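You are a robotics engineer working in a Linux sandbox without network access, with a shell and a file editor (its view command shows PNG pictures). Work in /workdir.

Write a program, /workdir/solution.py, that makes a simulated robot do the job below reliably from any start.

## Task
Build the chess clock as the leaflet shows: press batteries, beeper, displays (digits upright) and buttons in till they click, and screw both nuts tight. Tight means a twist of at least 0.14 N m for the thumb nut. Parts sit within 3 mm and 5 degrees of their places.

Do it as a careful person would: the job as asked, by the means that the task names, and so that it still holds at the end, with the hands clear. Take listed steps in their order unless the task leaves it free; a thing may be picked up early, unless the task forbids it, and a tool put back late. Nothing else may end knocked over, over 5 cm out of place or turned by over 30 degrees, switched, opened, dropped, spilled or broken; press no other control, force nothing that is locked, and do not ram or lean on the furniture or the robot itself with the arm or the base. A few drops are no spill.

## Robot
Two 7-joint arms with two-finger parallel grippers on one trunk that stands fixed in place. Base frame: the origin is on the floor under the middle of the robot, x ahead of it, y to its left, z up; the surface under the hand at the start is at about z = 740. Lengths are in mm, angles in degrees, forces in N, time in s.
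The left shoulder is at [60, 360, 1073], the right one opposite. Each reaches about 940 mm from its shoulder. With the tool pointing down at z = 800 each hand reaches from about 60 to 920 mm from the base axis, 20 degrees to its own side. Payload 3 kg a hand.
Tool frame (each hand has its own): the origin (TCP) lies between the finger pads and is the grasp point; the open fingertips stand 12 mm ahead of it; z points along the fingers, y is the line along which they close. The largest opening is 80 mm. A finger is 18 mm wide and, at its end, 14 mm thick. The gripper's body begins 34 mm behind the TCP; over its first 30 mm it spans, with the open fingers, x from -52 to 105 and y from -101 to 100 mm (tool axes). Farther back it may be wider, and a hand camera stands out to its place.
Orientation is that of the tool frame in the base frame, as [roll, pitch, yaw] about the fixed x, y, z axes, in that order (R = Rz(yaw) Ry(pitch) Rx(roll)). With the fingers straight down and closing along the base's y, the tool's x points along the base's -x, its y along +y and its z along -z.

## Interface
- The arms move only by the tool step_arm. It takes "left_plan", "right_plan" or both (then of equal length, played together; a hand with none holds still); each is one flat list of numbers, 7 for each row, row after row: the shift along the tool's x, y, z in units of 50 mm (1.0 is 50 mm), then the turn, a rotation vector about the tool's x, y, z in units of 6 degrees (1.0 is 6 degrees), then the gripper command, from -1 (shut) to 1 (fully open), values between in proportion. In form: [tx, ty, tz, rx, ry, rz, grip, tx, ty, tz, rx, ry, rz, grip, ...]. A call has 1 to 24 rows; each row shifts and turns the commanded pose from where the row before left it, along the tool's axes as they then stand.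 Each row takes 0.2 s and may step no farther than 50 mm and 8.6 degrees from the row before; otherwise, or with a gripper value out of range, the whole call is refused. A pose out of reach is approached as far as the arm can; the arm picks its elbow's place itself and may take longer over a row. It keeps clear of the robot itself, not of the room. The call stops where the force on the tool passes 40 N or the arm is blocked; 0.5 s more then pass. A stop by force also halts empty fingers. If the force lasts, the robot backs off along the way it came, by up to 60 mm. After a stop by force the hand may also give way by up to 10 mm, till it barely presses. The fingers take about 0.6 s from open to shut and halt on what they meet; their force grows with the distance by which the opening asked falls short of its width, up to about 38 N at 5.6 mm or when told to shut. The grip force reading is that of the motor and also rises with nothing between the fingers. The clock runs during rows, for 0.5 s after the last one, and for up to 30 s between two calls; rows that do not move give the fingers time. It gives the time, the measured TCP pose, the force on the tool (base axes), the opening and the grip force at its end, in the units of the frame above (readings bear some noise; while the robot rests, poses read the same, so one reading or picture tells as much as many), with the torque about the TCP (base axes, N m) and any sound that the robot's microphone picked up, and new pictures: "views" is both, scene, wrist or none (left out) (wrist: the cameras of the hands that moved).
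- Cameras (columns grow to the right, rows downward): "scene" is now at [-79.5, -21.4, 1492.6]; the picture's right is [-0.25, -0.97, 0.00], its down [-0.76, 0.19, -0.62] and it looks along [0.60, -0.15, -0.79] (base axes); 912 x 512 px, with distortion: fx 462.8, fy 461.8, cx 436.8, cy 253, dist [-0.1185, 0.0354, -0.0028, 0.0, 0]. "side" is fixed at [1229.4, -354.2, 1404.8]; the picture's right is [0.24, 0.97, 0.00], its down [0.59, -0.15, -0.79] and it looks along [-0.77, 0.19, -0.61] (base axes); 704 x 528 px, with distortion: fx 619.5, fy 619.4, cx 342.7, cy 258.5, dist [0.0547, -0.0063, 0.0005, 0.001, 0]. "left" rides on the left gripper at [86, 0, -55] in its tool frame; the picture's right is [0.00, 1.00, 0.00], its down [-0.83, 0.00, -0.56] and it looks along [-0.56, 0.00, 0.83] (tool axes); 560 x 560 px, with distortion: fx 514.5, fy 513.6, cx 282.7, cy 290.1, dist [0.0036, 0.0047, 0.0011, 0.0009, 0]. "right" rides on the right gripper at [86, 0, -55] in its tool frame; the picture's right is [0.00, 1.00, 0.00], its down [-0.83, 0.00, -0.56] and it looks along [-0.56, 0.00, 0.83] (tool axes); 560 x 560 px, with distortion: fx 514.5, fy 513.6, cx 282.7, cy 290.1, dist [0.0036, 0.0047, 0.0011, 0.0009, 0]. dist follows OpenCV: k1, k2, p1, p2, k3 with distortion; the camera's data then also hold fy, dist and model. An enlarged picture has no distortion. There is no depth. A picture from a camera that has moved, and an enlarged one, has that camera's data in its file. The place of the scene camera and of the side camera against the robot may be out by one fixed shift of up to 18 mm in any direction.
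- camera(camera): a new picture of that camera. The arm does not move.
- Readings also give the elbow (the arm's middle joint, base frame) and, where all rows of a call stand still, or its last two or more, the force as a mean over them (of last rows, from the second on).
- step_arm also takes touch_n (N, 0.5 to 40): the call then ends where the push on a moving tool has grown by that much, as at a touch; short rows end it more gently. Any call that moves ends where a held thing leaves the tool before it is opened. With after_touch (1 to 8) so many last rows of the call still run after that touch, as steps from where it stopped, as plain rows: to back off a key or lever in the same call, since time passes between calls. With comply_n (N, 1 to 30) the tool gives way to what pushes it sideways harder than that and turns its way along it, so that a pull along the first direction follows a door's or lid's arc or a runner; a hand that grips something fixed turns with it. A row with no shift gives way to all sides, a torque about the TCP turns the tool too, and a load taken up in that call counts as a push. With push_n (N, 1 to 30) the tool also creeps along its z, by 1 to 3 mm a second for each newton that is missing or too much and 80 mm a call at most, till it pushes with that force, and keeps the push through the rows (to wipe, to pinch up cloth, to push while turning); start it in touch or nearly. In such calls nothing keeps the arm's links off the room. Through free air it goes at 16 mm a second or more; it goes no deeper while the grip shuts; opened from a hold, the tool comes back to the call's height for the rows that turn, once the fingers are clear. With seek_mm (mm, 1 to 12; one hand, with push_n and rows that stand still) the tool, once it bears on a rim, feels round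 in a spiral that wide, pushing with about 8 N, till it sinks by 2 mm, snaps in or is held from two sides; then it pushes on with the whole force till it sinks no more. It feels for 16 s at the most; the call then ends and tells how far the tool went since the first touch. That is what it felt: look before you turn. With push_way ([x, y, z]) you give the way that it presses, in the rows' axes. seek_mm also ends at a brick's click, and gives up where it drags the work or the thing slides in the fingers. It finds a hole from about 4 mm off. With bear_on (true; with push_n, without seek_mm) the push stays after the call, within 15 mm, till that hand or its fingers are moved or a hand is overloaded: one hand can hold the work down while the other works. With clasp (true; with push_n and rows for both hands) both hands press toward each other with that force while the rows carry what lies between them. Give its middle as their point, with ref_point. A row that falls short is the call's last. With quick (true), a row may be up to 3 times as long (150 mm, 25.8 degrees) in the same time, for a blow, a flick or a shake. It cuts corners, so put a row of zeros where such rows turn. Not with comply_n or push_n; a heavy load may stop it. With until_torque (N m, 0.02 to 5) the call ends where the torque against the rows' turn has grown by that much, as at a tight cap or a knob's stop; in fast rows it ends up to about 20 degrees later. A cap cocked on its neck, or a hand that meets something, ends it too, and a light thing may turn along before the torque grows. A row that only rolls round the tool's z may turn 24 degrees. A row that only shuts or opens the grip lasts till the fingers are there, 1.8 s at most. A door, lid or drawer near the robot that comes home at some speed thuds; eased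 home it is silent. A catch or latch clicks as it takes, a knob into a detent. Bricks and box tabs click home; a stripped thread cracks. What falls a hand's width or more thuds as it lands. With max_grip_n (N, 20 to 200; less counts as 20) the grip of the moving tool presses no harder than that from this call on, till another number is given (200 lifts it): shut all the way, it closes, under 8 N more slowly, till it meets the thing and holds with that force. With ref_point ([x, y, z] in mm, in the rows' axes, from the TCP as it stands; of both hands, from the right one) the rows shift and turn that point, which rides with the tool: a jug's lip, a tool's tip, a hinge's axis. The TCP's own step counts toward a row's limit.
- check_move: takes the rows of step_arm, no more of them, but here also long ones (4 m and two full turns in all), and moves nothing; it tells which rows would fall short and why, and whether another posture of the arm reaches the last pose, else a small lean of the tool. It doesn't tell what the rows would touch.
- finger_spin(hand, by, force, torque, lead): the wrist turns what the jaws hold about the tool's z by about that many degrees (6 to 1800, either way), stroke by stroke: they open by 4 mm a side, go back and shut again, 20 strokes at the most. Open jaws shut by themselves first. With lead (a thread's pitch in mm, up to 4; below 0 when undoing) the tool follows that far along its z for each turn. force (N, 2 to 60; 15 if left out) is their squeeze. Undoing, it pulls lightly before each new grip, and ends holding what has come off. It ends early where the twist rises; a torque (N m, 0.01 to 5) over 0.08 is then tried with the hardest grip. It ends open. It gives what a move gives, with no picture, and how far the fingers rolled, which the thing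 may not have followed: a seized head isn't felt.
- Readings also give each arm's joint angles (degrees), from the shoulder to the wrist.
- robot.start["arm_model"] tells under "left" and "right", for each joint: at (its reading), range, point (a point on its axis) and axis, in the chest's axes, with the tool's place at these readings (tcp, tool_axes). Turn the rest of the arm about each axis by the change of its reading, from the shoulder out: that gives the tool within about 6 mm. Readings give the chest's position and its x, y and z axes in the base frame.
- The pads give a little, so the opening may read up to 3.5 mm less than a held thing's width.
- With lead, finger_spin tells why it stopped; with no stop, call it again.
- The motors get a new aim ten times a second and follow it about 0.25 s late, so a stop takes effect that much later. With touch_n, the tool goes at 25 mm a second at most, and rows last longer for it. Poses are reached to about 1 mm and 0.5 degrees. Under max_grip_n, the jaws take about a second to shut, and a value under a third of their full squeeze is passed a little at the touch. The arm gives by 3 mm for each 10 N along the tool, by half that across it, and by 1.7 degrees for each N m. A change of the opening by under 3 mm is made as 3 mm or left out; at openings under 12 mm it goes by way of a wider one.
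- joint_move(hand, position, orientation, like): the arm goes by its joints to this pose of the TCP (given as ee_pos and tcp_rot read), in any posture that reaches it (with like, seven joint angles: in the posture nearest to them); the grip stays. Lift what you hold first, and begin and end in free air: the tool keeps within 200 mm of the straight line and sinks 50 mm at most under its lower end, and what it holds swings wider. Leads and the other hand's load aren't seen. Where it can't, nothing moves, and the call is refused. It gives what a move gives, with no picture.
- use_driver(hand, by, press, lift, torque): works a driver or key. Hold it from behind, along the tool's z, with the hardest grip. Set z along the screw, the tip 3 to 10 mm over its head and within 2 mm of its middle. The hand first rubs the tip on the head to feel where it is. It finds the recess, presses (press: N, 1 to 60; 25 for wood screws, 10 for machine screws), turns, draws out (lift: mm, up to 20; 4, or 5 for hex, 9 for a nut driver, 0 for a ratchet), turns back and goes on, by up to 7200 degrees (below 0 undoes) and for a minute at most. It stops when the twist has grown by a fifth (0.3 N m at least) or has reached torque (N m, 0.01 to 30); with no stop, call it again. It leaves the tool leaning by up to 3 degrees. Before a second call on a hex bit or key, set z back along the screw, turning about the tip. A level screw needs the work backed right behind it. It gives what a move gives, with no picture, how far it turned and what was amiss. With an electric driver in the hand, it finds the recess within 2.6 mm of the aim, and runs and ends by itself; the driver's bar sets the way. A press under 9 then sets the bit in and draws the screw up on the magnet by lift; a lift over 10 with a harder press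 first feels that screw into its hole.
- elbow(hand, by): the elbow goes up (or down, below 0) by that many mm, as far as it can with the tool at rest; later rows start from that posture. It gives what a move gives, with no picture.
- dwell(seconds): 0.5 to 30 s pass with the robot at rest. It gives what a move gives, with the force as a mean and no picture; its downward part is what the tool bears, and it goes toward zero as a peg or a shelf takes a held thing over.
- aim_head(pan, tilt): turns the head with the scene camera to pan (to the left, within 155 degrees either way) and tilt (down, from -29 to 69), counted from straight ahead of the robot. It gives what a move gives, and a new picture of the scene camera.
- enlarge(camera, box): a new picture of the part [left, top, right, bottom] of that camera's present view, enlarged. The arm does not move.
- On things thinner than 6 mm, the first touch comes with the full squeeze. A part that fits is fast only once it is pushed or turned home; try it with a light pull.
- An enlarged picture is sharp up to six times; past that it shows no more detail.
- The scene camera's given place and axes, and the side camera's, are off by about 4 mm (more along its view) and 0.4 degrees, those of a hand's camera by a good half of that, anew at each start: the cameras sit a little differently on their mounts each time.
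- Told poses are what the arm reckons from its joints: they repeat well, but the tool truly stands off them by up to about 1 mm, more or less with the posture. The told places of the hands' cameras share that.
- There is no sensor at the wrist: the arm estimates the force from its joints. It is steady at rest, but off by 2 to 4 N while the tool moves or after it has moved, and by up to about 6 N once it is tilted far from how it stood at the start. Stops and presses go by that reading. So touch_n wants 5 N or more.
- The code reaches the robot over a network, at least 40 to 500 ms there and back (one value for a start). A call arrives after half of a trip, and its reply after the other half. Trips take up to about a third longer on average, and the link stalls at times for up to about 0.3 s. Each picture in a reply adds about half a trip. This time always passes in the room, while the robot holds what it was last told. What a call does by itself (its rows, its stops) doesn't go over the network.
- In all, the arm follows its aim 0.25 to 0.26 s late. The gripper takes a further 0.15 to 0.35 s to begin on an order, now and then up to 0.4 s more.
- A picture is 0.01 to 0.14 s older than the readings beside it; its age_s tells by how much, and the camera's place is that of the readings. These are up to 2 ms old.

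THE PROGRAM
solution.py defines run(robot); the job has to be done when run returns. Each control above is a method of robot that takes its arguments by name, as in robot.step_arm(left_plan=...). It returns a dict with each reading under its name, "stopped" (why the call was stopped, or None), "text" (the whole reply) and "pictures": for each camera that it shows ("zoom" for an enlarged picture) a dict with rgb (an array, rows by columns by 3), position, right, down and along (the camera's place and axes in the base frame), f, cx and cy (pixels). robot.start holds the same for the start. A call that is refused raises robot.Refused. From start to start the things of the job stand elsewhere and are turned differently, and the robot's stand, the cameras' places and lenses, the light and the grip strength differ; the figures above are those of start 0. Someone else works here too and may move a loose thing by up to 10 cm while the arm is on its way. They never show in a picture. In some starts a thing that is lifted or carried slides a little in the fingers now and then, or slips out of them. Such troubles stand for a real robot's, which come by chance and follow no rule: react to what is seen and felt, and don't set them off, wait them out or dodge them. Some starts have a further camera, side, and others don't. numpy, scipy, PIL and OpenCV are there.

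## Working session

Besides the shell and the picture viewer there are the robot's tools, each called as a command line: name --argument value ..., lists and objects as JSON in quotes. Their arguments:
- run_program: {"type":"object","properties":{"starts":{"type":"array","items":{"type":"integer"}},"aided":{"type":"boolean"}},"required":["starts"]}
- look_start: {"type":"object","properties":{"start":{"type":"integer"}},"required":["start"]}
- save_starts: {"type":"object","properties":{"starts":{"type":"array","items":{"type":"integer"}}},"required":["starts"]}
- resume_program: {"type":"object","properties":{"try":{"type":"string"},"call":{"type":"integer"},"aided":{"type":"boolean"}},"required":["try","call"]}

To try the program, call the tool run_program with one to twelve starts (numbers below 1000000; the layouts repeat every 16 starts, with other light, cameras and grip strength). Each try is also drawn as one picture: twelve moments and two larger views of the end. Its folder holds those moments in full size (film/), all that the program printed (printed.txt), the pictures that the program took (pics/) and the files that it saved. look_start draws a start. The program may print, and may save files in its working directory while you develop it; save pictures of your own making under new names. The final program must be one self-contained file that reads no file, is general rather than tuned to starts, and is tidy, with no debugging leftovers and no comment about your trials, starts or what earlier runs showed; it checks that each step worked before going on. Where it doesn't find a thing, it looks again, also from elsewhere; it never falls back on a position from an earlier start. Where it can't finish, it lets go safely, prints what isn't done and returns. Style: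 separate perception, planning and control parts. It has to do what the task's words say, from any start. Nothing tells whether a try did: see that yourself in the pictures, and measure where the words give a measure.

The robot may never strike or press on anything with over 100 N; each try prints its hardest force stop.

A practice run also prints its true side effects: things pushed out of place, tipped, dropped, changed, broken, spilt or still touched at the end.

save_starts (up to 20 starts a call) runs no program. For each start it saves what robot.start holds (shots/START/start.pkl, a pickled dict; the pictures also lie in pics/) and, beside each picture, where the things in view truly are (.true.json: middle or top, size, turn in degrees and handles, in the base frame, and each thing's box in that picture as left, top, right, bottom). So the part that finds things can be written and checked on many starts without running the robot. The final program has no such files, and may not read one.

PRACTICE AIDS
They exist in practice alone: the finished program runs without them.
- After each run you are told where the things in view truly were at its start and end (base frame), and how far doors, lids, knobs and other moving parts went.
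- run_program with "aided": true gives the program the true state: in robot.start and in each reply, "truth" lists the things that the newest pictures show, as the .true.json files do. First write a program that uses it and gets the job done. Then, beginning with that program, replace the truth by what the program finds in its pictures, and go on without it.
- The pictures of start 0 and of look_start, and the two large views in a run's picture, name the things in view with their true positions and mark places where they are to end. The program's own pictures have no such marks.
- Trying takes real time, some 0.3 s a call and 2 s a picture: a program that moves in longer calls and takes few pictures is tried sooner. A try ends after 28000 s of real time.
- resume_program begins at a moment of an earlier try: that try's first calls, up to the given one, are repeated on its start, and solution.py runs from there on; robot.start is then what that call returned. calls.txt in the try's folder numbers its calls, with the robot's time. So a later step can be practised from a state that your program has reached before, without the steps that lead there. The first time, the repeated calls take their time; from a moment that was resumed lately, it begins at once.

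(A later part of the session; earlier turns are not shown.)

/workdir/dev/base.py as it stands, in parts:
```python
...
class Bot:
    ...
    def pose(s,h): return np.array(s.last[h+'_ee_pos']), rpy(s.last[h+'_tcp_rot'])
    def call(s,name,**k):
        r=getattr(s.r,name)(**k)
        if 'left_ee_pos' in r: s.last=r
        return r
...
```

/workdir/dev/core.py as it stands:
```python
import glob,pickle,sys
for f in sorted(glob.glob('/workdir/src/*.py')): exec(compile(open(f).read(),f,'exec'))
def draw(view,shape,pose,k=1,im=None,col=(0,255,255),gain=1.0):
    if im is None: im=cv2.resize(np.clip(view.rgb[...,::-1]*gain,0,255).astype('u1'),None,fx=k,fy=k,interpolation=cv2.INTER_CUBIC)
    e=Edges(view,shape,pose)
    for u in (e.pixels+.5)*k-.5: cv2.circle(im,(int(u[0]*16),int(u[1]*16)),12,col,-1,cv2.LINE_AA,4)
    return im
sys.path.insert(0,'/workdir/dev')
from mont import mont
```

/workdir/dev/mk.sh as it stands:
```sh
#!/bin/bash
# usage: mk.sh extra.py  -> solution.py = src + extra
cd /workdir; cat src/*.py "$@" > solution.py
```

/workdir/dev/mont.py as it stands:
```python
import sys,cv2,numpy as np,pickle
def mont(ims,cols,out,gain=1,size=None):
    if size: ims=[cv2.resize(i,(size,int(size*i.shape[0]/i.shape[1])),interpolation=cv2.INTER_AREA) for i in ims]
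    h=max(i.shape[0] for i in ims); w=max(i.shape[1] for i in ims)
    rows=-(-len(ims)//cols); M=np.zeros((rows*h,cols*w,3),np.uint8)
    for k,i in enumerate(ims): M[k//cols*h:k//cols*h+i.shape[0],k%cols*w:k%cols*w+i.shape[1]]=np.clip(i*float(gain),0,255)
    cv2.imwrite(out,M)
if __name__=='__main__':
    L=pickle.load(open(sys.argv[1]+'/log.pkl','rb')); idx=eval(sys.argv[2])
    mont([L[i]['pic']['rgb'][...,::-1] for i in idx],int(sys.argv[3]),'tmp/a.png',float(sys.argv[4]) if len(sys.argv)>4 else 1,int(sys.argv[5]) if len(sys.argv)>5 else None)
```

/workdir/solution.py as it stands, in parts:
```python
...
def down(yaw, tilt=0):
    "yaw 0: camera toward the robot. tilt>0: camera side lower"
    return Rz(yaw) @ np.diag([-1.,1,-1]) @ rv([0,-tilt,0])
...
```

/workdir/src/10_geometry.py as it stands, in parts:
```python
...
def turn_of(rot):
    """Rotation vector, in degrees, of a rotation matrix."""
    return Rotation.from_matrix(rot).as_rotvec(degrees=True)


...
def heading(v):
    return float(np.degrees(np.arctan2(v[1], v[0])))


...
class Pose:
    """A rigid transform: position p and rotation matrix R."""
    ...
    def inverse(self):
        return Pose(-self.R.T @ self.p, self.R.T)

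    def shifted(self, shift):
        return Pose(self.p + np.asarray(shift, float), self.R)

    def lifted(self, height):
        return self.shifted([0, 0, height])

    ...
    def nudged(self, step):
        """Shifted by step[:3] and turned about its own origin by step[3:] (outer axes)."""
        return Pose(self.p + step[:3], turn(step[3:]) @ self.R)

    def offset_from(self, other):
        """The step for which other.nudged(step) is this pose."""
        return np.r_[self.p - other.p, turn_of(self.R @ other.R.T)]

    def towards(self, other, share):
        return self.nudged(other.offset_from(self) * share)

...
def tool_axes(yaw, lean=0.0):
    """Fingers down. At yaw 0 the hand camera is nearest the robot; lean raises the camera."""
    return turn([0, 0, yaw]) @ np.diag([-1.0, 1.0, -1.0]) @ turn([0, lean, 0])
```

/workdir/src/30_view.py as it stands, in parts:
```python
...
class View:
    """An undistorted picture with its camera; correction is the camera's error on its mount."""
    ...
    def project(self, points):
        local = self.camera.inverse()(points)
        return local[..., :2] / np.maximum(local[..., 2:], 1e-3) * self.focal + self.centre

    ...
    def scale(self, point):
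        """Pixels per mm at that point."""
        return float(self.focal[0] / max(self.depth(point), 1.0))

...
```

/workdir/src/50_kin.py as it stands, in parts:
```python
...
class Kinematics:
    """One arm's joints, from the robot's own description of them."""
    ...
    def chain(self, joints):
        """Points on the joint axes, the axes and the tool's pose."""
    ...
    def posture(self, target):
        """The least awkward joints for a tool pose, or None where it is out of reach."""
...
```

run_program --starts '[4]' --aided true

```text
start 4: the program ran to its end; ended at 71 s after 38 calls; force stops 0; side effects: none; picture: runs/006_start4/film.png
truly, at the start (base frame, mm): clock case middle [610.0, -30.0, 764.0], turned -90.0 degrees; circuit board middle [599.0, 169.0, 763.0], turned -168.0 degrees; rocker bar middle [572.0, -230.0, 760.0], turned -90.0 degrees; clock cover middle [790.0, -337.0, 754.0], turned -30.0 degrees; white plunger middle [481.0, -50.0, 758.0], turned 117.0 degrees; black plunger middle [426.0, -258.0, 758.0], turned -174.0 degrees; battery middle [499.0, 58.0, 747.0], turned -48.0 degrees; battery middle [760.0, 169.0, 747.0], turned 135.0 degrees; beeper middle [516.0, -90.0, 747.0], turned 152.0 degrees; clock display middle [433.0, 202.0, 747.0], turned 110.0 degrees; clock display middle [698.0, 4.0, 747.0], turned 77.0 degrees; push button middle [760.0, -60.0, 746.0], turned -87.0 degrees; push button middle [541.0, -288.0, 754.0], turned -166.0 degrees; push button middle [548.0, -136.0, 746.0], turned -2.0 degrees; push button middle [690.0, -477.0, 746.0], turned -175.0 degrees; thumb nut middle [449.0, -437.0, 747.0], turned 173.0 degrees
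truly, at the end (base frame, mm): clock case middle [610.0, -30.0, 764.0], turned -90.0 degrees; circuit board middle [599.0, 169.0, 763.0], turned -168.0 degrees; rocker bar middle [572.0, -230.0, 760.0], turned -90.0 degrees; clock cover middle [790.0, -337.0, 754.0], turned -30.0 degrees; white plunger middle [481.0, -50.0, 758.0], turned 117.0 degrees; black plunger middle [426.0, -258.0, 758.0], turned -174.0 degrees; battery middle [499.0, 58.0, 747.0], turned -48.0 degrees; battery middle [760.0, 169.0, 747.0], turned 135.0 degrees; beeper middle [516.0, -90.0, 747.0], turned 152.0 degrees; clock display middle [433.0, 202.0, 747.0], turned 110.0 degrees; clock display middle [698.0, 4.0, 747.0], turned 77.0 degrees; push button middle [760.0, -60.0, 746.0], turned -87.0 degrees; push button middle [541.0, -288.0, 754.0], turned -166.0 degrees; push button middle [548.0, -136.0, 746.0], turned -2.0 degrees; push button middle [690.0, -477.0, 746.0], turned -175.0 degrees; thumb nut middle [449.0, -437.0, 747.0], turned 173.0 degrees
.0, 1000.0]
left_tcp_rot: [-179.9, -0.2, 179.9]
left_contact_force: [1.3, -0.9, 0.2]
left_wrist_torque: [0.05, -0.01, -0.13]
left_grip_width: 79.9
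left_grasp_force: 0.1
left_joint angles: [-17.7, -23.8, -0.8, 154.6, -0.3, 49.5, -18.4]
left_elbow: [9.9, 345.0, 1395.0]
right_ee_pos: [559.3, -619.9, 752.1]
right_tcp_rot: [-179.6, 0.2, 179.9]
right_contact_force: [0.0, 0.2, 2.4]
right_wrist_torque: [-0.14, 0.16, -0.14]
right_grip_width: 0.0
right_grasp_force: 25.0
right_joint angles: [-27.1, 35.5, -0.4, 122.0, -0.1, 22.1, -27.2]
right_elbow: [283.2, -475.1, 1281.9]
right joints allow a turn about the tool's z of: [180.0, -220.0]
chest position: [0.1, 0.1, 1072.9]
chest axes: [[1.0, 0.0, 0.0], [0.0, 1.0, 0.0], [0.0, 0.0, 1.0]]
head pan, tilt: [-12.2, 49.5]
stopped in row 8 (right hand): the force on the tool changed by as much as was asked; the commanded p stopped in row 8 (right hand): the force on the tool changed by as much as was asked; the commanded pose now lies on the row's line, as far along as the tool got [559.3, -619.9, 752.1] [0.0, 0.2, 2.4]
[559.4, -619.9, 752.1] [0.0, 0.3, 2.5]
None [559.4, -619.9, 752.0] [-6.0, 3.2, 20.3]
stopped stopped in row 5 (right hand): the force on the tool changed by as much as was asked; the commanded pose now lies on the row's line, as far along as the tool got
 stopped in row 5 (right hand): the force on the tool changed by as much as was asked; the commanded pose now lies on the row's line, as far along as the tool got [559.7, -620.9, 752.2] [0.7, -0.7, 1.9]
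[559.7, -621.0, 752.2] [0.7, -0.5, 1.9]
None [559.7, -621.0, 752.1] [-5.5, 2.4, 19.8]
time_s: 68.7
left_ee_pos: [419.8, 480.5, 1000.1]
left_tcp_rot: [-179.8, -0.2, 179.9]
left_contact_force: [-0.2, -1.9, 0.7]
left_mean force: [-0.17, -1.92, 0.74]
left_wrist_torque: [0.12, -0.17, -0.08]
left_grip_width: 79.9
left_grasp_force: 0.1
left_joint angles: [-17.7, -23.8, -0.8, 154.6, -0.3, 49.5, -18.3]
left_elbow: [9.9, 345.0, 1395.0]
right_ee_pos: [559.7, -621.0, 752.1]
right_tcp_rot: [-179.7, 0.1, 179.9]
right_contact_force: [-5.5, 2.4, 19.8]
right_mean force: [-4.94, 2.1, 18.01]
right_wrist_torque: [0.16, 0.39, -0.01]
right_grip_width: 0.0
right_grasp_force: 26.0
right_joint angles: [-27.3, 35.8, -0.3, 121.6, 0.0, 22.4, -27.4]
right_elbow: [284.1, -475.9, 1281.0]
right joints allow a turn about the tool's z of: [180.0, -220.0]
chest position: [-0.4, 0.5, 1072.9]
chest axes: [[1.0, 0.0, 0.0005], [0.0, 1.0, -0.0004], [-0.0005, 0.0004, 1.0]]
head pan, tilt: [-12.2, 49.5]
```

```bash
cd /workdir; head -c 3500 runs/006*/printed.txt
```

```text
left [-18. -24.  -0. 155.  -0.  49. -18.] [-18. -24.  -1. 155.  -0.  50. -18.] err [ 0.3 -0.4  0.2  0.2 -0.2  0.1] fk [-0.5  0.3 -0.5] t 2.5 0.002 None
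time_s: 2.5
left_ee_pos: [419.7, 480.4, 999.8]
left_tcp_rot: [-179.8, -0.2, 179.9]
left_contact_force: [0.5, -0.1, 3.0]
left_wrist_torque: [0.12, -0.16, -0.08]
left_grip_width: 79.9
left_grasp_force: 0.0
left_joint angles: [-17.8, -23.9, -0.8, 154.7, -0.2, 49.5, -18.5]
left_elbow: [9.9, 345.0, 1395.0]
right_ee_pos: [512.5, -373.6, 984.0]
right_tcp_rot: [-180.0, 0.0, -179.9]
right_contact_force: [-0.6, -1.0, 0.2]
right_wrist_torque: [0.02, 0.02, -0.07]
right_grip_width: 79.9
right_grasp_force: 0.2
right_joint angles: [-2.4, -9.2, 0.7, 143.1, 0.1, 46.1, -1.9]
right_elbow: [91.0, -360.0, 1398.2]
chest position: [0.1, 0.1, 1072.9]
chest axes: [[1.0, 0.0001, 0.0], [-0.0001, 1.0, 0.0], [0.0, 0.0, 1.0]]
head pan, tilt: [-12.2, 49.5]
right [ 25.  21.   1. 116.  -0.  42.  26.] [ 24.  21.   1. 116.  -1.  42.  26.] err [ 0.1  0.8 -0.7  0.   0.  -0.1] fk [-0.4  0.3 -0.4] t 2.7 0.004 None
right [ 25.  21.   1. 116.  -1.  42. -64.] [ 23.  22.   3. 116.  -2.  42. -63.] err [-0.2  0.3 -0.4  0.1 -0.1  0.2] fk [ 0.5 -0.4 -0.1] t 4.0 0.002 None
right [  24.   22.    1.  116.   -1.   42. -144.] [  22.   22.    3.  116.   -2.   42. -143.] err [ 0.3  -0.1   0.2   0.21  0.06  0.  ] fk [-0.2  0.5 -0.4] t 3.0 0.002 None
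right [  24.   22.    2.  116.   -1.   42. -164.] [  23.   22.    3.  116.   -2.   42. -163.] err [0.2  0.4  0.2  0.18 0.13 0.1 ] fk [-0.3  0.1 -1. ] t 1.6 0.002 None
right [  -4.   25.   31.  116.  -18.   44. -202.] [  -5.   25.   32.  116.  -19.   44. -202.] err [ 0.2  0.3  0.4  0.   0.  -0.3] fk [-0.4  0.8 -0.7] t 2.0 0.003 None
right [ 25.  21.   0. 116.  -0.  42.  86.] [ 26.  22.  -1. 116.   0.  42.  86.] err [ 0.4   0.   -0.1   0.19 -0.12  0.1 ] fk [ 0.2 -0.   0.2] t 7.8 0.001 None
right [-10.  56.  -1.  56.  -5. 102. -10.] [-10.  56.  -0.  56.  -6. 102. -10.] err [ 0.2   0.    0.6  -0.08  0.1  -0.04] fk [ 0.1  0.5 -0.1] t 3.4 0.002 None
right [-26.  29.  -1. 124.   1.  27. -28.] [-27.  29.  -0. 124.  -0.  27. -28.] err [ 0.4  0.2  0.4  0.2  0.  -0.1] fk [ 0.7 -0.1  0.7] t 3.0 0.002 None
dwell [ 0.   0.   0.3  0.2 -0.1 -0.1]
dwell [ 0.   0.   0.3  0.2 -0.1 -0.1]
dwell [ 0.   0.   0.3  0.2 -0.1 -0.1]
zero [ 0.   0.   0.3  0.2 -0.1 -0.1]
zero [ 0.   0.   0.3  0.2 -0.1 -0.1]
[0, 0, 0] [ 0.1  0.2  0.3 -0.3  0.   0. ] [-0.2, -0.1, 0.9]
[0, 0, 0] [ 0.   0.1 -0.7  0.2 -0.1 -0.1] [-0.3, 0.3, 1.1]
[0, 0, 0] [-0.1 -1.1  0.1  0.2 -0.1 -0.1] [0.0, -0.2, 1.3]
[0.5, 0, 0] [-0.4  0.9  0.  -0.3  0.   0.4] [-1.2, 0.1, 1.7]
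[1, 0, 0] [ 0.7 -0.2  0.4 -0.2  0.5 -0.1] [-0.6, -0.3, 0.8]
[1, 0.5, 0] [-0.3 -0.3  0.1  0.2 -0.1 -0.1] [0.2, 1.6, 1.0]
[0, 0, 0] [ 0.3  0.6 -0.8  0.2 -0.1 -0.1] [0.2, 1.6, 1.3]
[0, 0, -20] [-0.6 -0.4  0.3 -0.2 -0.1  0.3] [0.2, 0.7, 2.3]
[0, 0, -20] [ 0.7  0.5  0.3 -0.2 -0.1 -0.3] [-0.5, 0.5, 3.3]
[0, 0, 0] [-0.1 -1.4  0.1  0.4  0.3  0.2] [-1.0, 1.8, 1.8]
[0, 0, 0] [ 0.3  0.4  0.2 -0.2 -0.1  0.2] [-1.2, 0.9, 2.4]
[30, 30, 0] [-0.2  0.7  0.  -0.1 -0.2 -0.2] [-1.0, 0.3, 1.8]
[30, 30, 0] [-0.2 -0.4 -0.1 -0.2 -0.  -0.3] [0.1, 0.1, 1.3]
[30, 30, 0] [-0.6 -0.6 -0.2  0.4  0.3  0.1] [0.4, 0.2, 3.1]
stopped stopped in row 8 (right hand): the force on the tool changed by as much as was asked; the commanded pose now lies on the row's line, as far along as the tool got
time_s: 58.5
left_ee_pos: [420.3, 480.0, 1000.0]
left_tcp_rot: [-179.9, -0.2, 179.9]
left_contact_force: [1.3, -0.9, 0.2]
left_wrist_
```

```bash
cd /workdir; cat > tmp/t.py <<'E'
def run(robot):
    b=Bot(robot); s=robot.start; np.set_printoptions(suppress=True,precision=2,linewidth=150)
    chest=Pose(s['chest position'],np.array(s['chest axes']).T)
    K={h:Kinematics(s['arm_model'][h],chest) for h in('left','right')}
    h='right'
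    def jm(T):
        q=K[h].posture(T)
        r=b.call('joint_move',hand=h,position=T.p.tolist(),orientation=Rotation.from_matrix(T.R).as_euler('xyz',degrees=True).tolist(),like=q.tolist())
    T=Pose([600,-100,880],tool_axes(0)); jm(T); C=[T]
    def go(*Us,**k):
        rows=[]
        for U in Us:
            d=C[0].inverse()@U; rows+=[*(d.p/50),*(turn_of(d.R)/6),1]; C[0]=U
        b.call('step_arm',right_plan=[float(x) for x in rows],**k)
        return Pose(*b.pose(h)).offset_from(T)
    print('ramp x'); 
    for i in [1,2,3,4,5,6,7,6,5,4,3,2,1,0]: print(round(.25*i,2),go(T.shifted([.25*i,0,0])),b.last['right_joint angles'])
    print('descents')
    for k in range(3):
        go(T.lifted(20)); print(go(*[T.lifted(z) for z in (10,0)]))
    for k in range(2):
        go(T.lifted(20)); print('slow',go(*[T.lifted(z) for z in (15,10,6,3,2,1,.5,0,0,0)]))
    print('dither')
    for k in range(3):
        go(T.shifted([20*(k-1),10,20])); print(go(*[T.nudged(np.array([1,1,1,.3,.3,.3])*a) for a in (2,-1.6,1.2,-.9,.7,-.5,.3,-.2,0,0)]))
    print('integral')
    for k in range(2):
        go(T.shifted([20*(k-1),-10,20])); e=go(T); print('-',e)
        for i in range(4): e=go(C[0].nudged(-e*.6)); print(e)
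E
dev/mk.sh dev/base.py tmp/t.py
```

```text
(no output)
```

run_program --starts '[4]' --aided true

```text
start 4: the program crashed; ended at 1 s after 1 calls; force stops 0; side effects: none; picture: runs/007_start4/film.png
truly, at the start (base frame, mm): clock case middle [610.0, -30.0, 764.0], turned -90.0 degrees; circuit board middle [599.0, 169.0, 763.0], turned -168.0 degrees; rocker bar middle [572.0, -230.0, 760.0], turned -90.0 degrees; clock cover middle [790.0, -337.0, 754.0], turned -30.0 degrees; white plunger middle [481.0, -50.0, 758.0], turned 117.0 degrees; black plunger middle [426.0, -258.0, 758.0], turned -174.0 degrees; battery middle [499.0, 58.0, 747.0], turned -48.0 degrees; battery middle [760.0, 169.0, 747.0], turned 135.0 degrees; beeper middle [516.0, -90.0, 747.0], turned 152.0 degrees; clock display middle [433.0, 202.0, 747.0], turned 110.0 degrees; clock display middle [698.0, 4.0, 747.0], turned 77.0 degrees; push button middle [760.0, -60.0, 746.0], turned -87.0 degrees; push button middle [541.0, -288.0, 754.0], turned -166.0 degrees; push button middle [548.0, -136.0, 746.0], turned -2.0 degrees; push button middle [690.0, -477.0, 746.0], turned -175.0 degrees; thumb nut middle [449.0, -437.0, 747.0], turned 173.0 degrees
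truly, at the end (base frame, mm): clock case middle [610.0, -30.0, 764.0], turned -90.0 degrees; circuit board middle [599.0, 169.0, 763.0], turned -168.0 degrees; rocker bar middle [572.0, -230.0, 760.0], turned -90.0 degrees; clock cover middle [790.0, -337.0, 754.0], turned -30.0 degrees; white plunger middle [481.0, -50.0, 758.0], turned 117.0 degrees; black plunger middle [426.0, -258.0, 758.0], turned -174.0 degrees; battery middle [499.0, 58.0, 747.0], turned -48.0 degrees; battery middle [760.0, 169.0, 747.0], turned 135.0 degrees; beeper middle [516.0, -90.0, 747.0], turned 152.0 degrees; clock display middle [433.0, 202.0, 747.0], turned 110.0 degrees; clock display middle [698.0, 4.0, 747.0], turned 77.0 degrees; push button middle [760.0, -60.0, 746.0], turned -87.0 degrees; push button middle [541.0, -288.0, 754.0], turned -166.0 degrees; push button middle [548.0, -136.0, 746.0], turned -2.0 degrees; push button middle [690.0, -477.0, 746.0], turned -175.0 degrees; thumb nut middle [449.0, -437.0, 747.0], turned 173.0 degrees
Traceback (most recent call last):
  File "solution.py", line 512, in run
    T=Pose([600,-100,880],tool_axes(0)); jm(T); C=[T]
                                         ~~^^^
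  File "solution.py", line 511, in jm
    r=b.call('joint_move',hand=h,position=T.p.tolist(),orientation=Rotation.from_matrix(T.R).as_euler('xyz',degrees=True).tolist(),like=q.tolist())
  File "solution.py", line 476, in call
    r=getattr(s.r,name)(**k)
Refused: it found no way there; nothing moved
```

```bash
cd /workdir; head -8 runs/007*/printed.txt
```

```text
Traceback (most recent call last):
  File "solution.py", line 512, in run
    T=Pose([600,-100,880],tool_axes(0)); jm(T); C=[T]
                                         ~~^^^
```

```bash
cd /workdir; sed -i "s/    T=Pose(\[600,-100,880\]/    b.move('left',[420,480,1000]); T=Pose([600,-100,880]/" tmp/t.py; dev/mk.sh dev/base.py tmp/t.py
```

```text
(no output)
```

run_program --starts '[4]' --aided true

```text
start 4: the program ran to its end; ended at 62 s after 44 calls; force stops 0; side effects: none; picture: runs/008_start4/film.png
truly, at the start (base frame, mm): clock case middle [610.0, -30.0, 764.0], turned -90.0 degrees; circuit board middle [599.0, 169.0, 763.0], turned -168.0 degrees; rocker bar middle [572.0, -230.0, 760.0], turned -90.0 degrees; clock cover middle [790.0, -337.0, 754.0], turned -30.0 degrees; white plunger middle [481.0, -50.0, 758.0], turned 117.0 degrees; black plunger middle [426.0, -258.0, 758.0], turned -174.0 degrees; battery middle [499.0, 58.0, 747.0], turned -48.0 degrees; battery middle [760.0, 169.0, 747.0], turned 135.0 degrees; beeper middle [516.0, -90.0, 747.0], turned 152.0 degrees; clock display middle [433.0, 202.0, 747.0], turned 110.0 degrees; clock display middle [698.0, 4.0, 747.0], turned 77.0 degrees; push button middle [760.0, -60.0, 746.0], turned -87.0 degrees; push button middle [541.0, -288.0, 754.0], turned -166.0 degrees; push button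 middle [548.0, -136.0, 746.0], turned -2.0 degrees; push button middle [690.0, -477.0, 746.0], turned -175.0 degrees; thumb nut middle [449.0, -437.0, 747.0], turned 173.0 degrees
truly, at the end (base frame, mm): clock case middle [610.0, -30.0, 764.0], turned -90.0 degrees; circuit board middle [599.0, 169.0, 763.0], turned -168.0 degrees; rocker bar middle [572.0, -230.0, 760.0], turned -90.0 degrees; clock cover middle [790.0, -337.0, 754.0], turned -30.0 degrees; white plunger middle [481.0, -50.0, 758.0], turned 117.0 degrees; black plunger middle [426.0, -258.0, 758.0], turned -174.0 degrees; battery middle [499.0, 58.0, 747.0], turned -48.0 degrees; battery middle [760.0, 169.0, 747.0], turned 135.0 degrees; beeper middle [516.0, -90.0, 747.0], turned 152.0 degrees; clock display middle [433.0, 202.0, 747.0], turned 110.0 degrees; clock display middle [698.0, 4.0, 747.0], turned 77.0 degrees; push button middle [760.0, -60.0, 746.0], turned -87.0 degrees; push button middle [541.0, -288.0, 754.0], turned -166.0 degrees; push button middle [548.0, -136.0, 746.0], turned -2.0 degrees; push button middle [690.0, -477.0, 746.0], turned -175.0 degrees; thumb nut middle [449.0, -437.0, 747.0], turned 173.0 degrees
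ramp x
0.25 [ 0.7  0.2  0.  -0.  -0.   0.1] [24.5, 23.7, 1.3, 116.4, -0.8, 39.9, 26.2]
0.5 [ 0.7  0.2 -0.1 -0.  -0.   0.1] [24.5, 23.8, 1.2, 116.4, -0.8, 39.9, 26.2]
0.75 [ 0.7  0.2 -0.1 -0.  -0.   0.1] [24.5, 23.8, 1.2, 116.4, -0.8, 39.9, 26.2]
1.0 [ 0.7  0.2 -0.1 -0.  -0.   0.1] [24.5, 23.7, 1.2, 116.4, -0.8, 39.9, 26.2]
1.25 [ 0.7  0.2 -0.1 -0.  -0.   0.1] [24.5, 23.8, 1.3, 116.4, -0.8, 39.9, 26.2]
1.5 [ 0.7  0.2 -0.1 -0.  -0.   0.1] [24.5, 23.8, 1.3, 116.4, -0.8, 39.9, 26.2]
1.75 [ 1.3  0.2  0.1 -0.  -0.   0.1] [24.5, 23.8, 1.2, 116.3, -0.8, 39.9, 26.2]
1.5 [ 1.3  0.2  0.1 -0.  -0.   0.1] [24.5, 23.8, 1.2, 116.3, -0.8, 39.9, 26.2]
1.25 [ 1.3  0.2  0.1 -0.  -0.   0.1] [24.5, 23.8, 1.2, 116.3, -0.8, 39.9, 26.2]
1.0 [ 1.3  0.2  0.1 -0.  -0.   0.1] [24.5, 23.8, 1.2, 116.3, -0.8, 39.9, 26.2]
0.75 [ 1.3  0.2  0.1 -0.  -0.   0.1] [24.5, 23.8, 1.2, 116.3, -0.8, 39.9, 26.2]
0.5 [ 0.5  0.3  0.1 -0.  -0.   0.1] [24.5, 23.7, 1.3, 116.4, -0.8, 39.9, 26.2]
0.25 [ 0.6  0.2  0.  -0.  -0.   0.1] [24.5, 23.7, 1.3, 116.4, -0.8, 39.9, 26.2]
0.0 [ 0.6  0.2  0.  -0.  -0.   0.1] [24.5, 23.7, 1.3, 116.4, -0.8, 39.9, 26.2]
descents
[ 0.   0.   0.4 -0.  -0.   0.1]
[ 0.2  0.4 -0.2 -0.  -0.   0.1]
[ 0.1  0.   0.3 -0.  -0.   0.1]
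slow [-0.2  0.1 -0.1 -0.  -0.   0.1]
slow [ 0.2  0.5 -0.1 -0.  -0.   0.1]
dither
[ 0.3 -0.3 -0.2  0.1 -0.1  0. ]
[ 0.1  0.  -0.1 -0.   0.  -0.2]
[ 0.3  0.2 -0.2 -0.  -0.1 -0.1]
integral
- [ 0.2 -0.1 -0.2  0.  -0.1  0. ]
[ 0.1 -0.1 -0.2 -0.  -0.1 -0.1]
[ 0.1 -0.1 -0.3 -0.  -0.1 -0.1]
[ 0.1 -0.1 -0.3 -0.  -0.1 -0.1]
[-1.   0.2  0.8  0.1  0.4 -0.1]
- [ 0.  -0.4 -0.1 -0.1 -0.1 -0. ]
[-0.2  0.  -0.1 -0.  -0.1 -0.1]
[-0.2  0.1 -0.2 -0.  -0.1 -0.1]
[-0.2  0.  -0.2 -0.  -0.1 -0.1]
[-0.3  0.   0.8  0.1  0.4 -0.1]
```

```bash
cd /workdir; head -8 runs/008*/printed.txt
```

```text
ramp x
0.25 [ 0.7  0.2  0.  -0.  -0.   0.1] [24.5, 23.7, 1.3, 116.4, -0.8, 39.9, 26.2]
0.5 [ 0.7  0.2 -0.1 -0.  -0.   0.1] [24.5, 23.8, 1.2, 116.4, -0.8, 39.9, 26.2]
0.75 [ 0.7  0.2 -0.1 -0.  -0.   0.1] [24.5, 23.8, 1.2, 116.4, -0.8, 39.9, 26.2]
1.0 [ 0.7  0.2 -0.1 -0.  -0.   0.1] [24.5, 23.7, 1.2, 116.4, -0.8, 39.9, 26.2]
1.25 [ 0.7  0.2 -0.1 -0.  -0.   0.1] [24.5, 23.8, 1.3, 116.4, -0.8, 39.9, 26.2]
1.5 [ 0.7  0.2 -0.1 -0.  -0.   0.1] [24.5, 23.8, 1.3, 116.4, -0.8, 39.9, 26.2]
1.75 [ 1.3  0.2  0.1 -0.  -0.   0.1] [24.5, 23.8, 1.2, 116.3, -0.8, 39.9, 26.2]
```

```bash
cd /workdir; cat > src/60_control.py <<'E'
# ======================================================================================
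# Control: the arms and their cameras
# ======================================================================================


class Setback(Exception):
    """A step did not work out; it may be tried again."""


class Link:
    """Calls the robot and keeps its newest readings."""

    def __init__(self, robot):
        self.robot = robot
        self.readings = dict(robot.start)

    def call(self, name, **arguments):
        try:
            reply = getattr(self.robot, name)(**arguments)
        except self.robot.Refused as refusal:
            raise Setback(f"{name} was refused: {refusal}") from None
        self.readings.update(reply)
        return reply


class Arm:
    """One arm with its gripper and its camera."""

    ROW_SHIFT, ROW_TURN, CALL_ROWS = 45.0, 8.0, 24

    def __init__(self, link, name):
        self.link, self.name = link, name
        start = link.readings
        chest = Pose(start["chest position"], np.array(start["chest axes"], float).T)
        self.kinematics = Kinematics(start["arm_model"][name], chest)
        self.side = 1.0 if name == "left" else -1.0
        self.aim = self.pose                # the commanded pose, from which rows are counted
        self.opening = self.width
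        self.lens = View(start["pictures"][name])
        self.told_mount = self.pose.inverse() @ self.lens.told
        self.correction = Pose()

    def reading(self, what):
        return self.link.readings[f"{self.name}_{what}"]

    @property
    def pose(self):
        angles = self.reading("tcp_rot")
        return Pose(self.reading("ee_pos"), Rotation.from_euler("xyz", angles, degrees=True).as_matrix())

    @property
    def joints(self):
        return np.array(self.reading("joint angles"), float)

    @property
    def width(self):
        return float(self.reading("grip_width"))

    @property
    def force(self):
        return np.array(self.reading("contact_force"), float)

    @property
    def mount(self):
        """The camera's pose in the tool frame."""
        return self.told_mount @ self.correction

    def play(self, poses, **options):
        """Sends one row for each pose; returns the last reply."""
        reply = None
        for first in range(0, len(poses), self.CALL_ROWS):
            plan = []
            for pose in poses[first:first + self.CALL_ROWS]:
                step = self.aim.inverse() @ pose
                plan += [*step.p / 50, *turn_of(step.R) / 6, self.opening / 40 - 1]
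                self.aim = pose
            try:
                reply = self.link.call("step_arm", **{f"{self.name}_plan": [float(v) for v in plan]}, **options)
            except Setback:
                self.aim = self.pose
                raise
            if reply["stopped"] or "push_n" in options or "comply_n" in options:
                self.aim = self.pose
                break
        return reply

    def rows_along(self, poses, shift=ROW_SHIFT):
        """Poses one row apart that lead from the present aim through the given ones."""
        rows, last = [], self.aim
        for pose in poses:
            step = pose.offset_from(last)
            count = int(max(np.linalg.norm(step[:3]) / shift, np.linalg.norm(step[3:]) / self.ROW_TURN)) + 1
            rows += [last.towards(pose, (index + 1) / count) for index in range(count)]
            last = pose
        return rows

    def move(self, *poses, shift=ROW_SHIFT):
        """Straight moves through free air."""
        reply = self.play(self.rows_along(poses, shift))
        if reply["stopped"]:
            raise Setback(f"the {self.name} arm was stopped: {reply['stopped']}")
        if np.linalg.norm(self.pose.p - self.aim.p) > 5:
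            raise Setback(f"the {self.name} arm fell short of its aim")

    def swing(self, pose, joints):
        """A move by the joints into the given posture."""
        angles = Rotation.from_matrix(pose.R).as_euler("xyz", degrees=True)
        reply = self.link.call("joint_move", hand=self.name, position=pose.p.tolist(),
                               orientation=angles.tolist(), like=joints.tolist())
        self.aim = self.pose if reply["stopped"] else pose
        if reply["stopped"]:
            raise Setback(f"the {self.name} arm was stopped: {reply['stopped']}")

    def set_opening(self, opening, **options):
        self.opening = float(np.clip(opening, 0, 80))
        return self.play([self.aim], **options)

    def photograph(self, points=None, margin=0.0):
        """A picture of the hand camera, enlarged to the given points and margin (mm) round them."""
        if points is not None:
            self.lens.camera = self.pose @ self.mount
            box = zoom_box(self.lens, np.atleast_2d(points), margin)
            if box is not None:
                reply = self.link.call("enlarge", camera=self.name, box=box)
                return View(reply["pictures"]["zoom"], self.correction)
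        return View(self.link.call("camera", camera=self.name)["pictures"][self.name], self.correction)


def zoom_box(view, points, margin):
    """A box of the view's own proportions round the points; None if it is nearly the whole view."""
    pixels = view.project(points)
    spare = margin * view.scale(points.mean(0))
    low = np.clip(pixels.min(0) - spare, 0, view.size)
    high = np.clip(pixels.max(0) + spare, 0, view.size)
    share = max(((high - low) / view.size).max(), 1 / 5)
    if share > 0.88:
        return None
    half = view.size * share / 2
    middle = np.clip((low + high) / 2, half, view.size - half)
    return [int(round(v)) for v in (*(middle - half), *(middle + half))]


def viewing_pose(arm, point, yaw, lean, distance):
    """The tool pose that puts the point in the middle of the hand camera's picture."""
    axes = tool_axes(yaw, lean)
    return Pose(np.asarray(point, float) - axes @ arm.mount([0, 0, distance]), axes)


E
cat > dev/collect.py <<'E'
import pickle
def run(robot):
    link=Link(robot); A={h:Arm(link,h) for h in('left','right')}; log=[]
    c0=link.call
    def call(name,**k):
        r=c0(name,**k)
        if r.get('pictures'): log.append(dict(tag=TAG[0],pic=list(r['pictures'].values())[0],read={k:v for k,v in link.readings.items() if k not in('pictures','truth','arm_model')},thing=TAG[1]))
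        return r
    link.call=call; TAG=['scene',None]
    def travel(a,T):
        q1=a.kinematics.posture(T); q0=a.joints; z=max(880,a.aim.p[2],T.p[2])
        P=[Pose([*a.aim.p[:2],z],a.aim.R)]; p0=P[0].p; p1=np.array([*T.p[:2],z]); n=int(np.abs(q1-q0).max()/40)+1
        for i in range(1,n): P.append(Pose(p0+(p1-p0)*i/n,a.kinematics.chain(q0+(q1-q0)*i/n)[2].R))
        a.move(*P,Pose(p1,T.R),T)
        if np.abs(a.joints-q1).max()>25: print('reposture',a.joints,q1.round()); a.swing(T,q1)
    def park(a): travel(a,Pose([430,a.side*500,1000],tool_axes(0)))
    for a in A.values(): park(a)
    TAG[0]='head'; r=link.call('aim_head',pan=-6,tilt=47); v=View(r['pictures']['scene']); T=list(r['truth'])
    TAG[0]='tile'
    for x0,x1 in((330,640),(620,1050)):
        for y in(-560,-250,60,370):
            pts=np.array([[x,y+d,745] for x in(x0,x1) for d in(-160,160)]); link.call('enlarge',camera='scene',box=zoom_box(v,pts,5))
    rng=np.random.default_rng(int(T[0]['centre'][0]))
    for h,a in A.items():
        for t in sorted(T,key=lambda t:t['centre'][1]):
            c=np.array(t['centre'])
            if (c[1]>0)!=(h=='left'): continue
            TAG[:]=['top',t]; size=max(t['size'])/2; yaw0=heading(c-a.kinematics.shoulder)*.5
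            try:
                U=viewing_pose(a,c,yaw0,28,280 if size>50 else 230)
                if a.kinematics.posture(U) is None: print('no top',t); continue
                travel(a,U); a.photograph(c,size+55)
                TAG[0]='hover'
                for yaw,lean in ((yaw0+rng.uniform(-100,100)*(c[0]<740),0),(yaw0,0),(yaw0,12)):
                    U=viewing_pose(a,c,yaw,lean,200 if size>50 else 160)
                    if a.kinematics.posture(U) is not None: break
                else: print('no hover',t); continue
                travel(a,U); a.photograph(c,size+20)
            except Setback as e: print(t['name'],e)
        park(a)
    pickle.dump(log,open('log.pkl','wb'))
E
dev/mk.sh dev/collect.py
```

```text
(no output)
```

run_program --starts '[16,17]' --aided true

```text
start 16: the program crashed; ended at 0 s after 1 calls; force stops 0; side effects: none; picture: runs/009_start16/film.png
truly, at the start (base frame, mm): clock case middle [690.0, -85.0, 764.0], turned 90.0 degrees; circuit board middle [441.0, 133.0, 755.0], turned 103.0 degrees; rocker bar middle [522.0, -280.0, 760.0], turned -90.0 degrees; clock cover middle [676.0, -288.0, 754.0], turned -74.0 degrees; white plunger middle [454.0, -529.0, 758.0], turned -108.0 degrees; black plunger middle [568.0, -211.0, 758.0], turned 171.0 degrees; battery middle [553.0, -32.0, 747.0], turned 137.0 degrees; battery middle [554.0, -147.0, 747.0], turned -3.0 degrees; beeper middle [495.0, -6.0, 747.0], turned 149.0 degrees; clock display middle [470.0, 251.0, 757.0], turned 166.0 degrees; clock display middle [586.0, 266.0, 758.0], turned 41.0 degrees; push button middle [511.0, -112.0, 746.0], turned -17.0 degrees; push button middle [397.0, -384.0, 746.0], turned -87.0 degrees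; push button middle [443.0, -345.0, 754.0], turned -89.0 degrees; push button middle [613.0, -414.0, 746.0], turned 67.0 degrees; thumb nut middle [419.0, -121.0, 747.0], turned 83.0 degrees
truly, at the end (base frame, mm): clock case middle [690.0, -85.0, 764.0], turned 90.0 degrees; circuit board middle [441.0, 133.0, 755.0], turned 103.0 degrees; rocker bar middle [522.0, -280.0, 760.0], turned -90.0 degrees; clock cover middle [676.0, -288.0, 754.0], turned -74.0 degrees; white plunger middle [454.0, -529.0, 758.0], turned -108.0 degrees; black plunger middle [568.0, -211.0, 758.0], turned 171.0 degrees; battery middle [553.0, -32.0, 747.0], turned 137.0 degrees; battery middle [554.0, -147.0, 747.0], turned -3.0 degrees; beeper middle [495.0, -6.0, 747.0], turned 149.0 degrees; clock display middle [470.0, 251.0, 757.0], turned 166.0 degrees; clock display middle [586.0, 266.0, 758.0], turned 41.0 degrees; push button middle [511.0, -112.0, 746.0], turned -17.0 degrees; push button middle [397.0, -384.0, 746.0], turned -87.0 degrees; push button middle [443.0, -345.0, 754.0], turned -89.0 degrees; push button middle [613.0, -414.0, 746.0], turned 67.0 degrees; thumb nut middle [419.0, -121.0, 747.0], turned 83.0 degrees
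Traceback (most recent call last):
  File "solution.py", line 627, in run
    for a in A.values(): park(a)
                         ~~~~^^^
  File "solution.py", line 626, in park
    def park(a): travel(a,Pose([430,a.side*500,1000],tool_axes(0)))
                 ~~~~~~^^^^^^^^^^^^^^^^^^^^^^^^^^^^^^^^^^^^^^^^^^^^
  File "solution.py", line 624, in travel
    a.move(*P,Pose(p1,T.R),T)
    ~~~~~~^^^^^^^^^^^^^^^^^^^
  File "solution.py", line 561, in move
    reply = self.play(self.rows_along(poses, shift))
  File "solution.py", line 540, in play
    reply = self.link.call("step_arm", **{f"{self.name}_plan": [float(v) for v in plan]}, **options)
  File "solution.py", line 616, in call
    r=c0(name,**k)
  File "solution.py", line 483, in call
    raise Setback(f"{name} was refused: {refusal}") from None
<run_path>.Setback: step_arm was refused: 1.0025 is not a number from -1 to 1

start 17: the program ran to its end; ended at 134 s after 78 calls; force stops 0; side effects: none; picture: runs/009_start17/film.png
truly, at the start (base frame, mm): clock case middle [532.0, -36.0, 764.0], turned -176.0 degrees; circuit board middle [637.0, 248.0, 764.0], turned -95.0 degrees; rocker bar middle [522.0, -230.0, 760.0], turned -90.0 degrees; clock cover middle [725.0, -368.0, 754.0], turned -12.0 degrees; white plunger middle [598.0, -189.0, 758.0], turned -110.0 degrees; black plunger middle [429.0, -455.0, 758.0], turned -79.0 degrees; battery middle [601.0, 67.0, 747.0], turned 17.0 degrees; battery middle [406.0, -5.0, 747.0], turned 121.0 degrees; beeper middle [574.0, 184.0, 755.0], turned -108.0 degrees; clock display middle [531.0, 265.0, 760.0], turned -55.0 degrees; clock display middle [667.0, -79.0, 747.0], turned -112.0 degrees; push button middle [532.0, -459.0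, 746.0], turned -120.0 degrees; push button middle [526.0, 63.0, 746.0], turned -156.0 degrees; push button middle [485.0, -457.0, 746.0], turned 55.0 degrees; push button middle [408.0, -505.0, 746.0], turned 171.0 degrees; thumb nut middle [604.0, -484.0, 747.0], turned -163.0 degrees
truly, at the end (base frame, mm): clock case middle [532.0, -36.0, 764.0], turned -176.0 degrees; circuit board middle [637.0, 248.0, 764.0], turned -95.0 degrees; rocker bar middle [522.0, -230.0, 760.0], turned -90.0 degrees; clock cover middle [725.0, -368.0, 754.0], turned -12.0 degrees; white plunger middle [598.0, -189.0, 758.0], turned -110.0 degrees; black plunger middle [429.0, -455.0, 758.0], turned -79.0 degrees; battery middle [601.0, 67.0, 747.0], turned 17.0 degrees; battery middle [406.0, -5.0, 747.0], turned 121.0 degrees; beeper middle [574.0, 184.0, 755.0], turned -108.0 degrees; clock display middle [531.0, 265.0, 760.0], turned -55.0 degrees; clock display middle [667.0, -79.0, 747.0], turned -112.0 degrees; push button middle [532.0, -459.0, 746.0], turned -120.0 degrees; push button middle [526.0, 63.0, 746.0], turned -156.0 degrees; push button middle [485.0, -457.0, 746.0], turned 55.0 degrees; push button middle [408.0, -505.0, 746.0], turned 171.0 degrees; thumb nut middle [604.0, -484.0, 747.0], turned -163.0 degrees
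reposture [ 13.5 -25.2 -34.5 151.5 -18.1  51.3  -6.5] [-20. -21.  -1. 152.  -0.  49. -21.]
```

```bash
cd /workdir; ls runs; df -h . | tail -1; du -sh runs/*start17; python3 dev/mont.py runs/*start16 "range(9)" 3 1.3 640
```

```text
002_start5
003_start4
004_start4
005_start6
006_start4
007_start4
008_start4
009_start16
009_start17
/dev/vda        252G  1.8G   80G   3% /
66M	runs/009_start17Traceback (most recent call last):
  File "/workdir/dev/mont.py", line 9, in <module>
    L=pickle.load(open(sys.argv[1]+'/log.pkl','rb')); idx=eval(sys.argv[2])
                  ~~~~^^^^^^^^^^^^^^^^^^^^^^^^^^^^^
FileNotFoundError: [Errno 2] No such file or directory: 'runs/009_start16/log.pkl'
```

View /workdir/tmp/a.png

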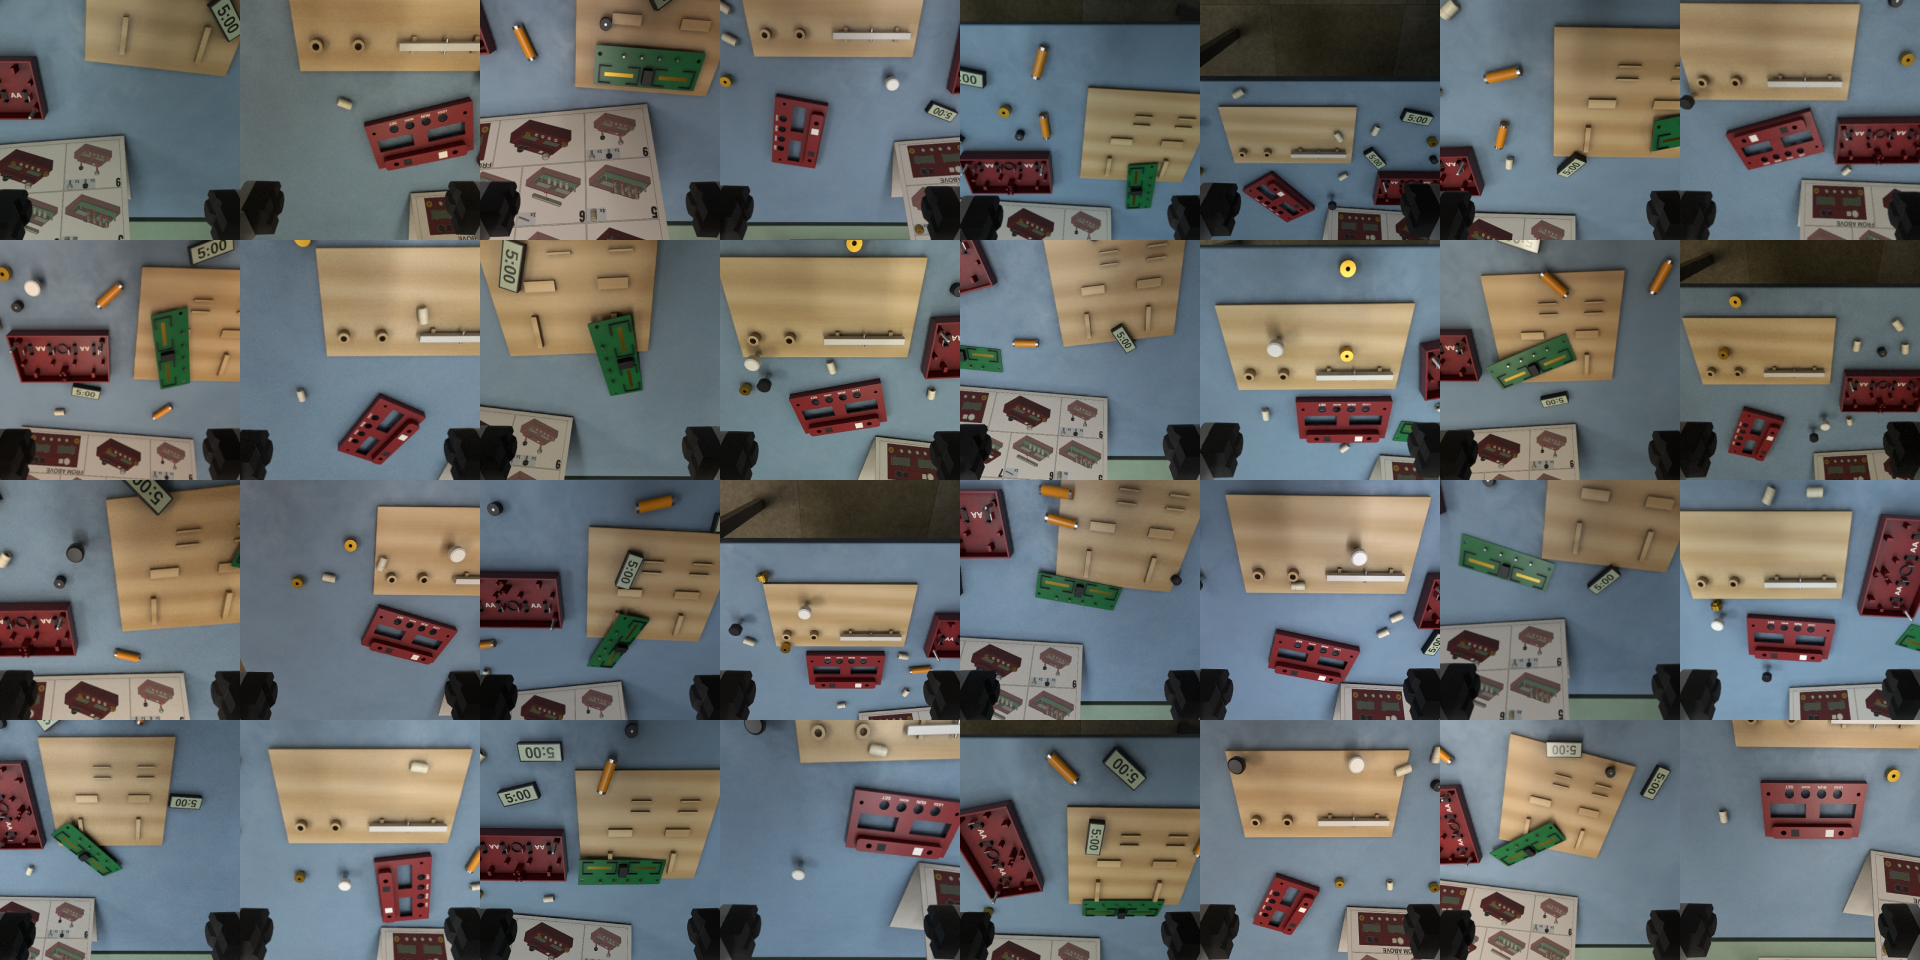

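```bash
cd /workdir; sed -i 's/self.opening = self.width$/self.opening = min(self.width, 80.0)/' src/60_control.py
python3 - <<'E'
s=open('dev/collect.py').read()
s=s.replace("""    for h,a in A.items():
        for t in sorted""","""    for h,a in A.items():
        t=[t for t in T if t['name']=='clock case'][0]; c=np.array(t['centre'])-[0,0,10]; TAG[:]=['calib',t]; y0=heading(c-a.kinematics.shoulder)
        for yaw,lean,d in ((0,25,300),(0,0,200),(0,0,280),(-75,0,220),(75,0,220),(-40,20,220),(40,20,220),(0,38,200)):
            U=viewing_pose(a,c,y0+yaw,lean,d)
            if a.kinematics.posture(U) is None: continue
            travel(a,U); a.photograph()
        for t in sorted""")
open('dev/collect.py','w').write(s)
E
dev/mk.sh dev/collect.py
```

```text
(no output)
```

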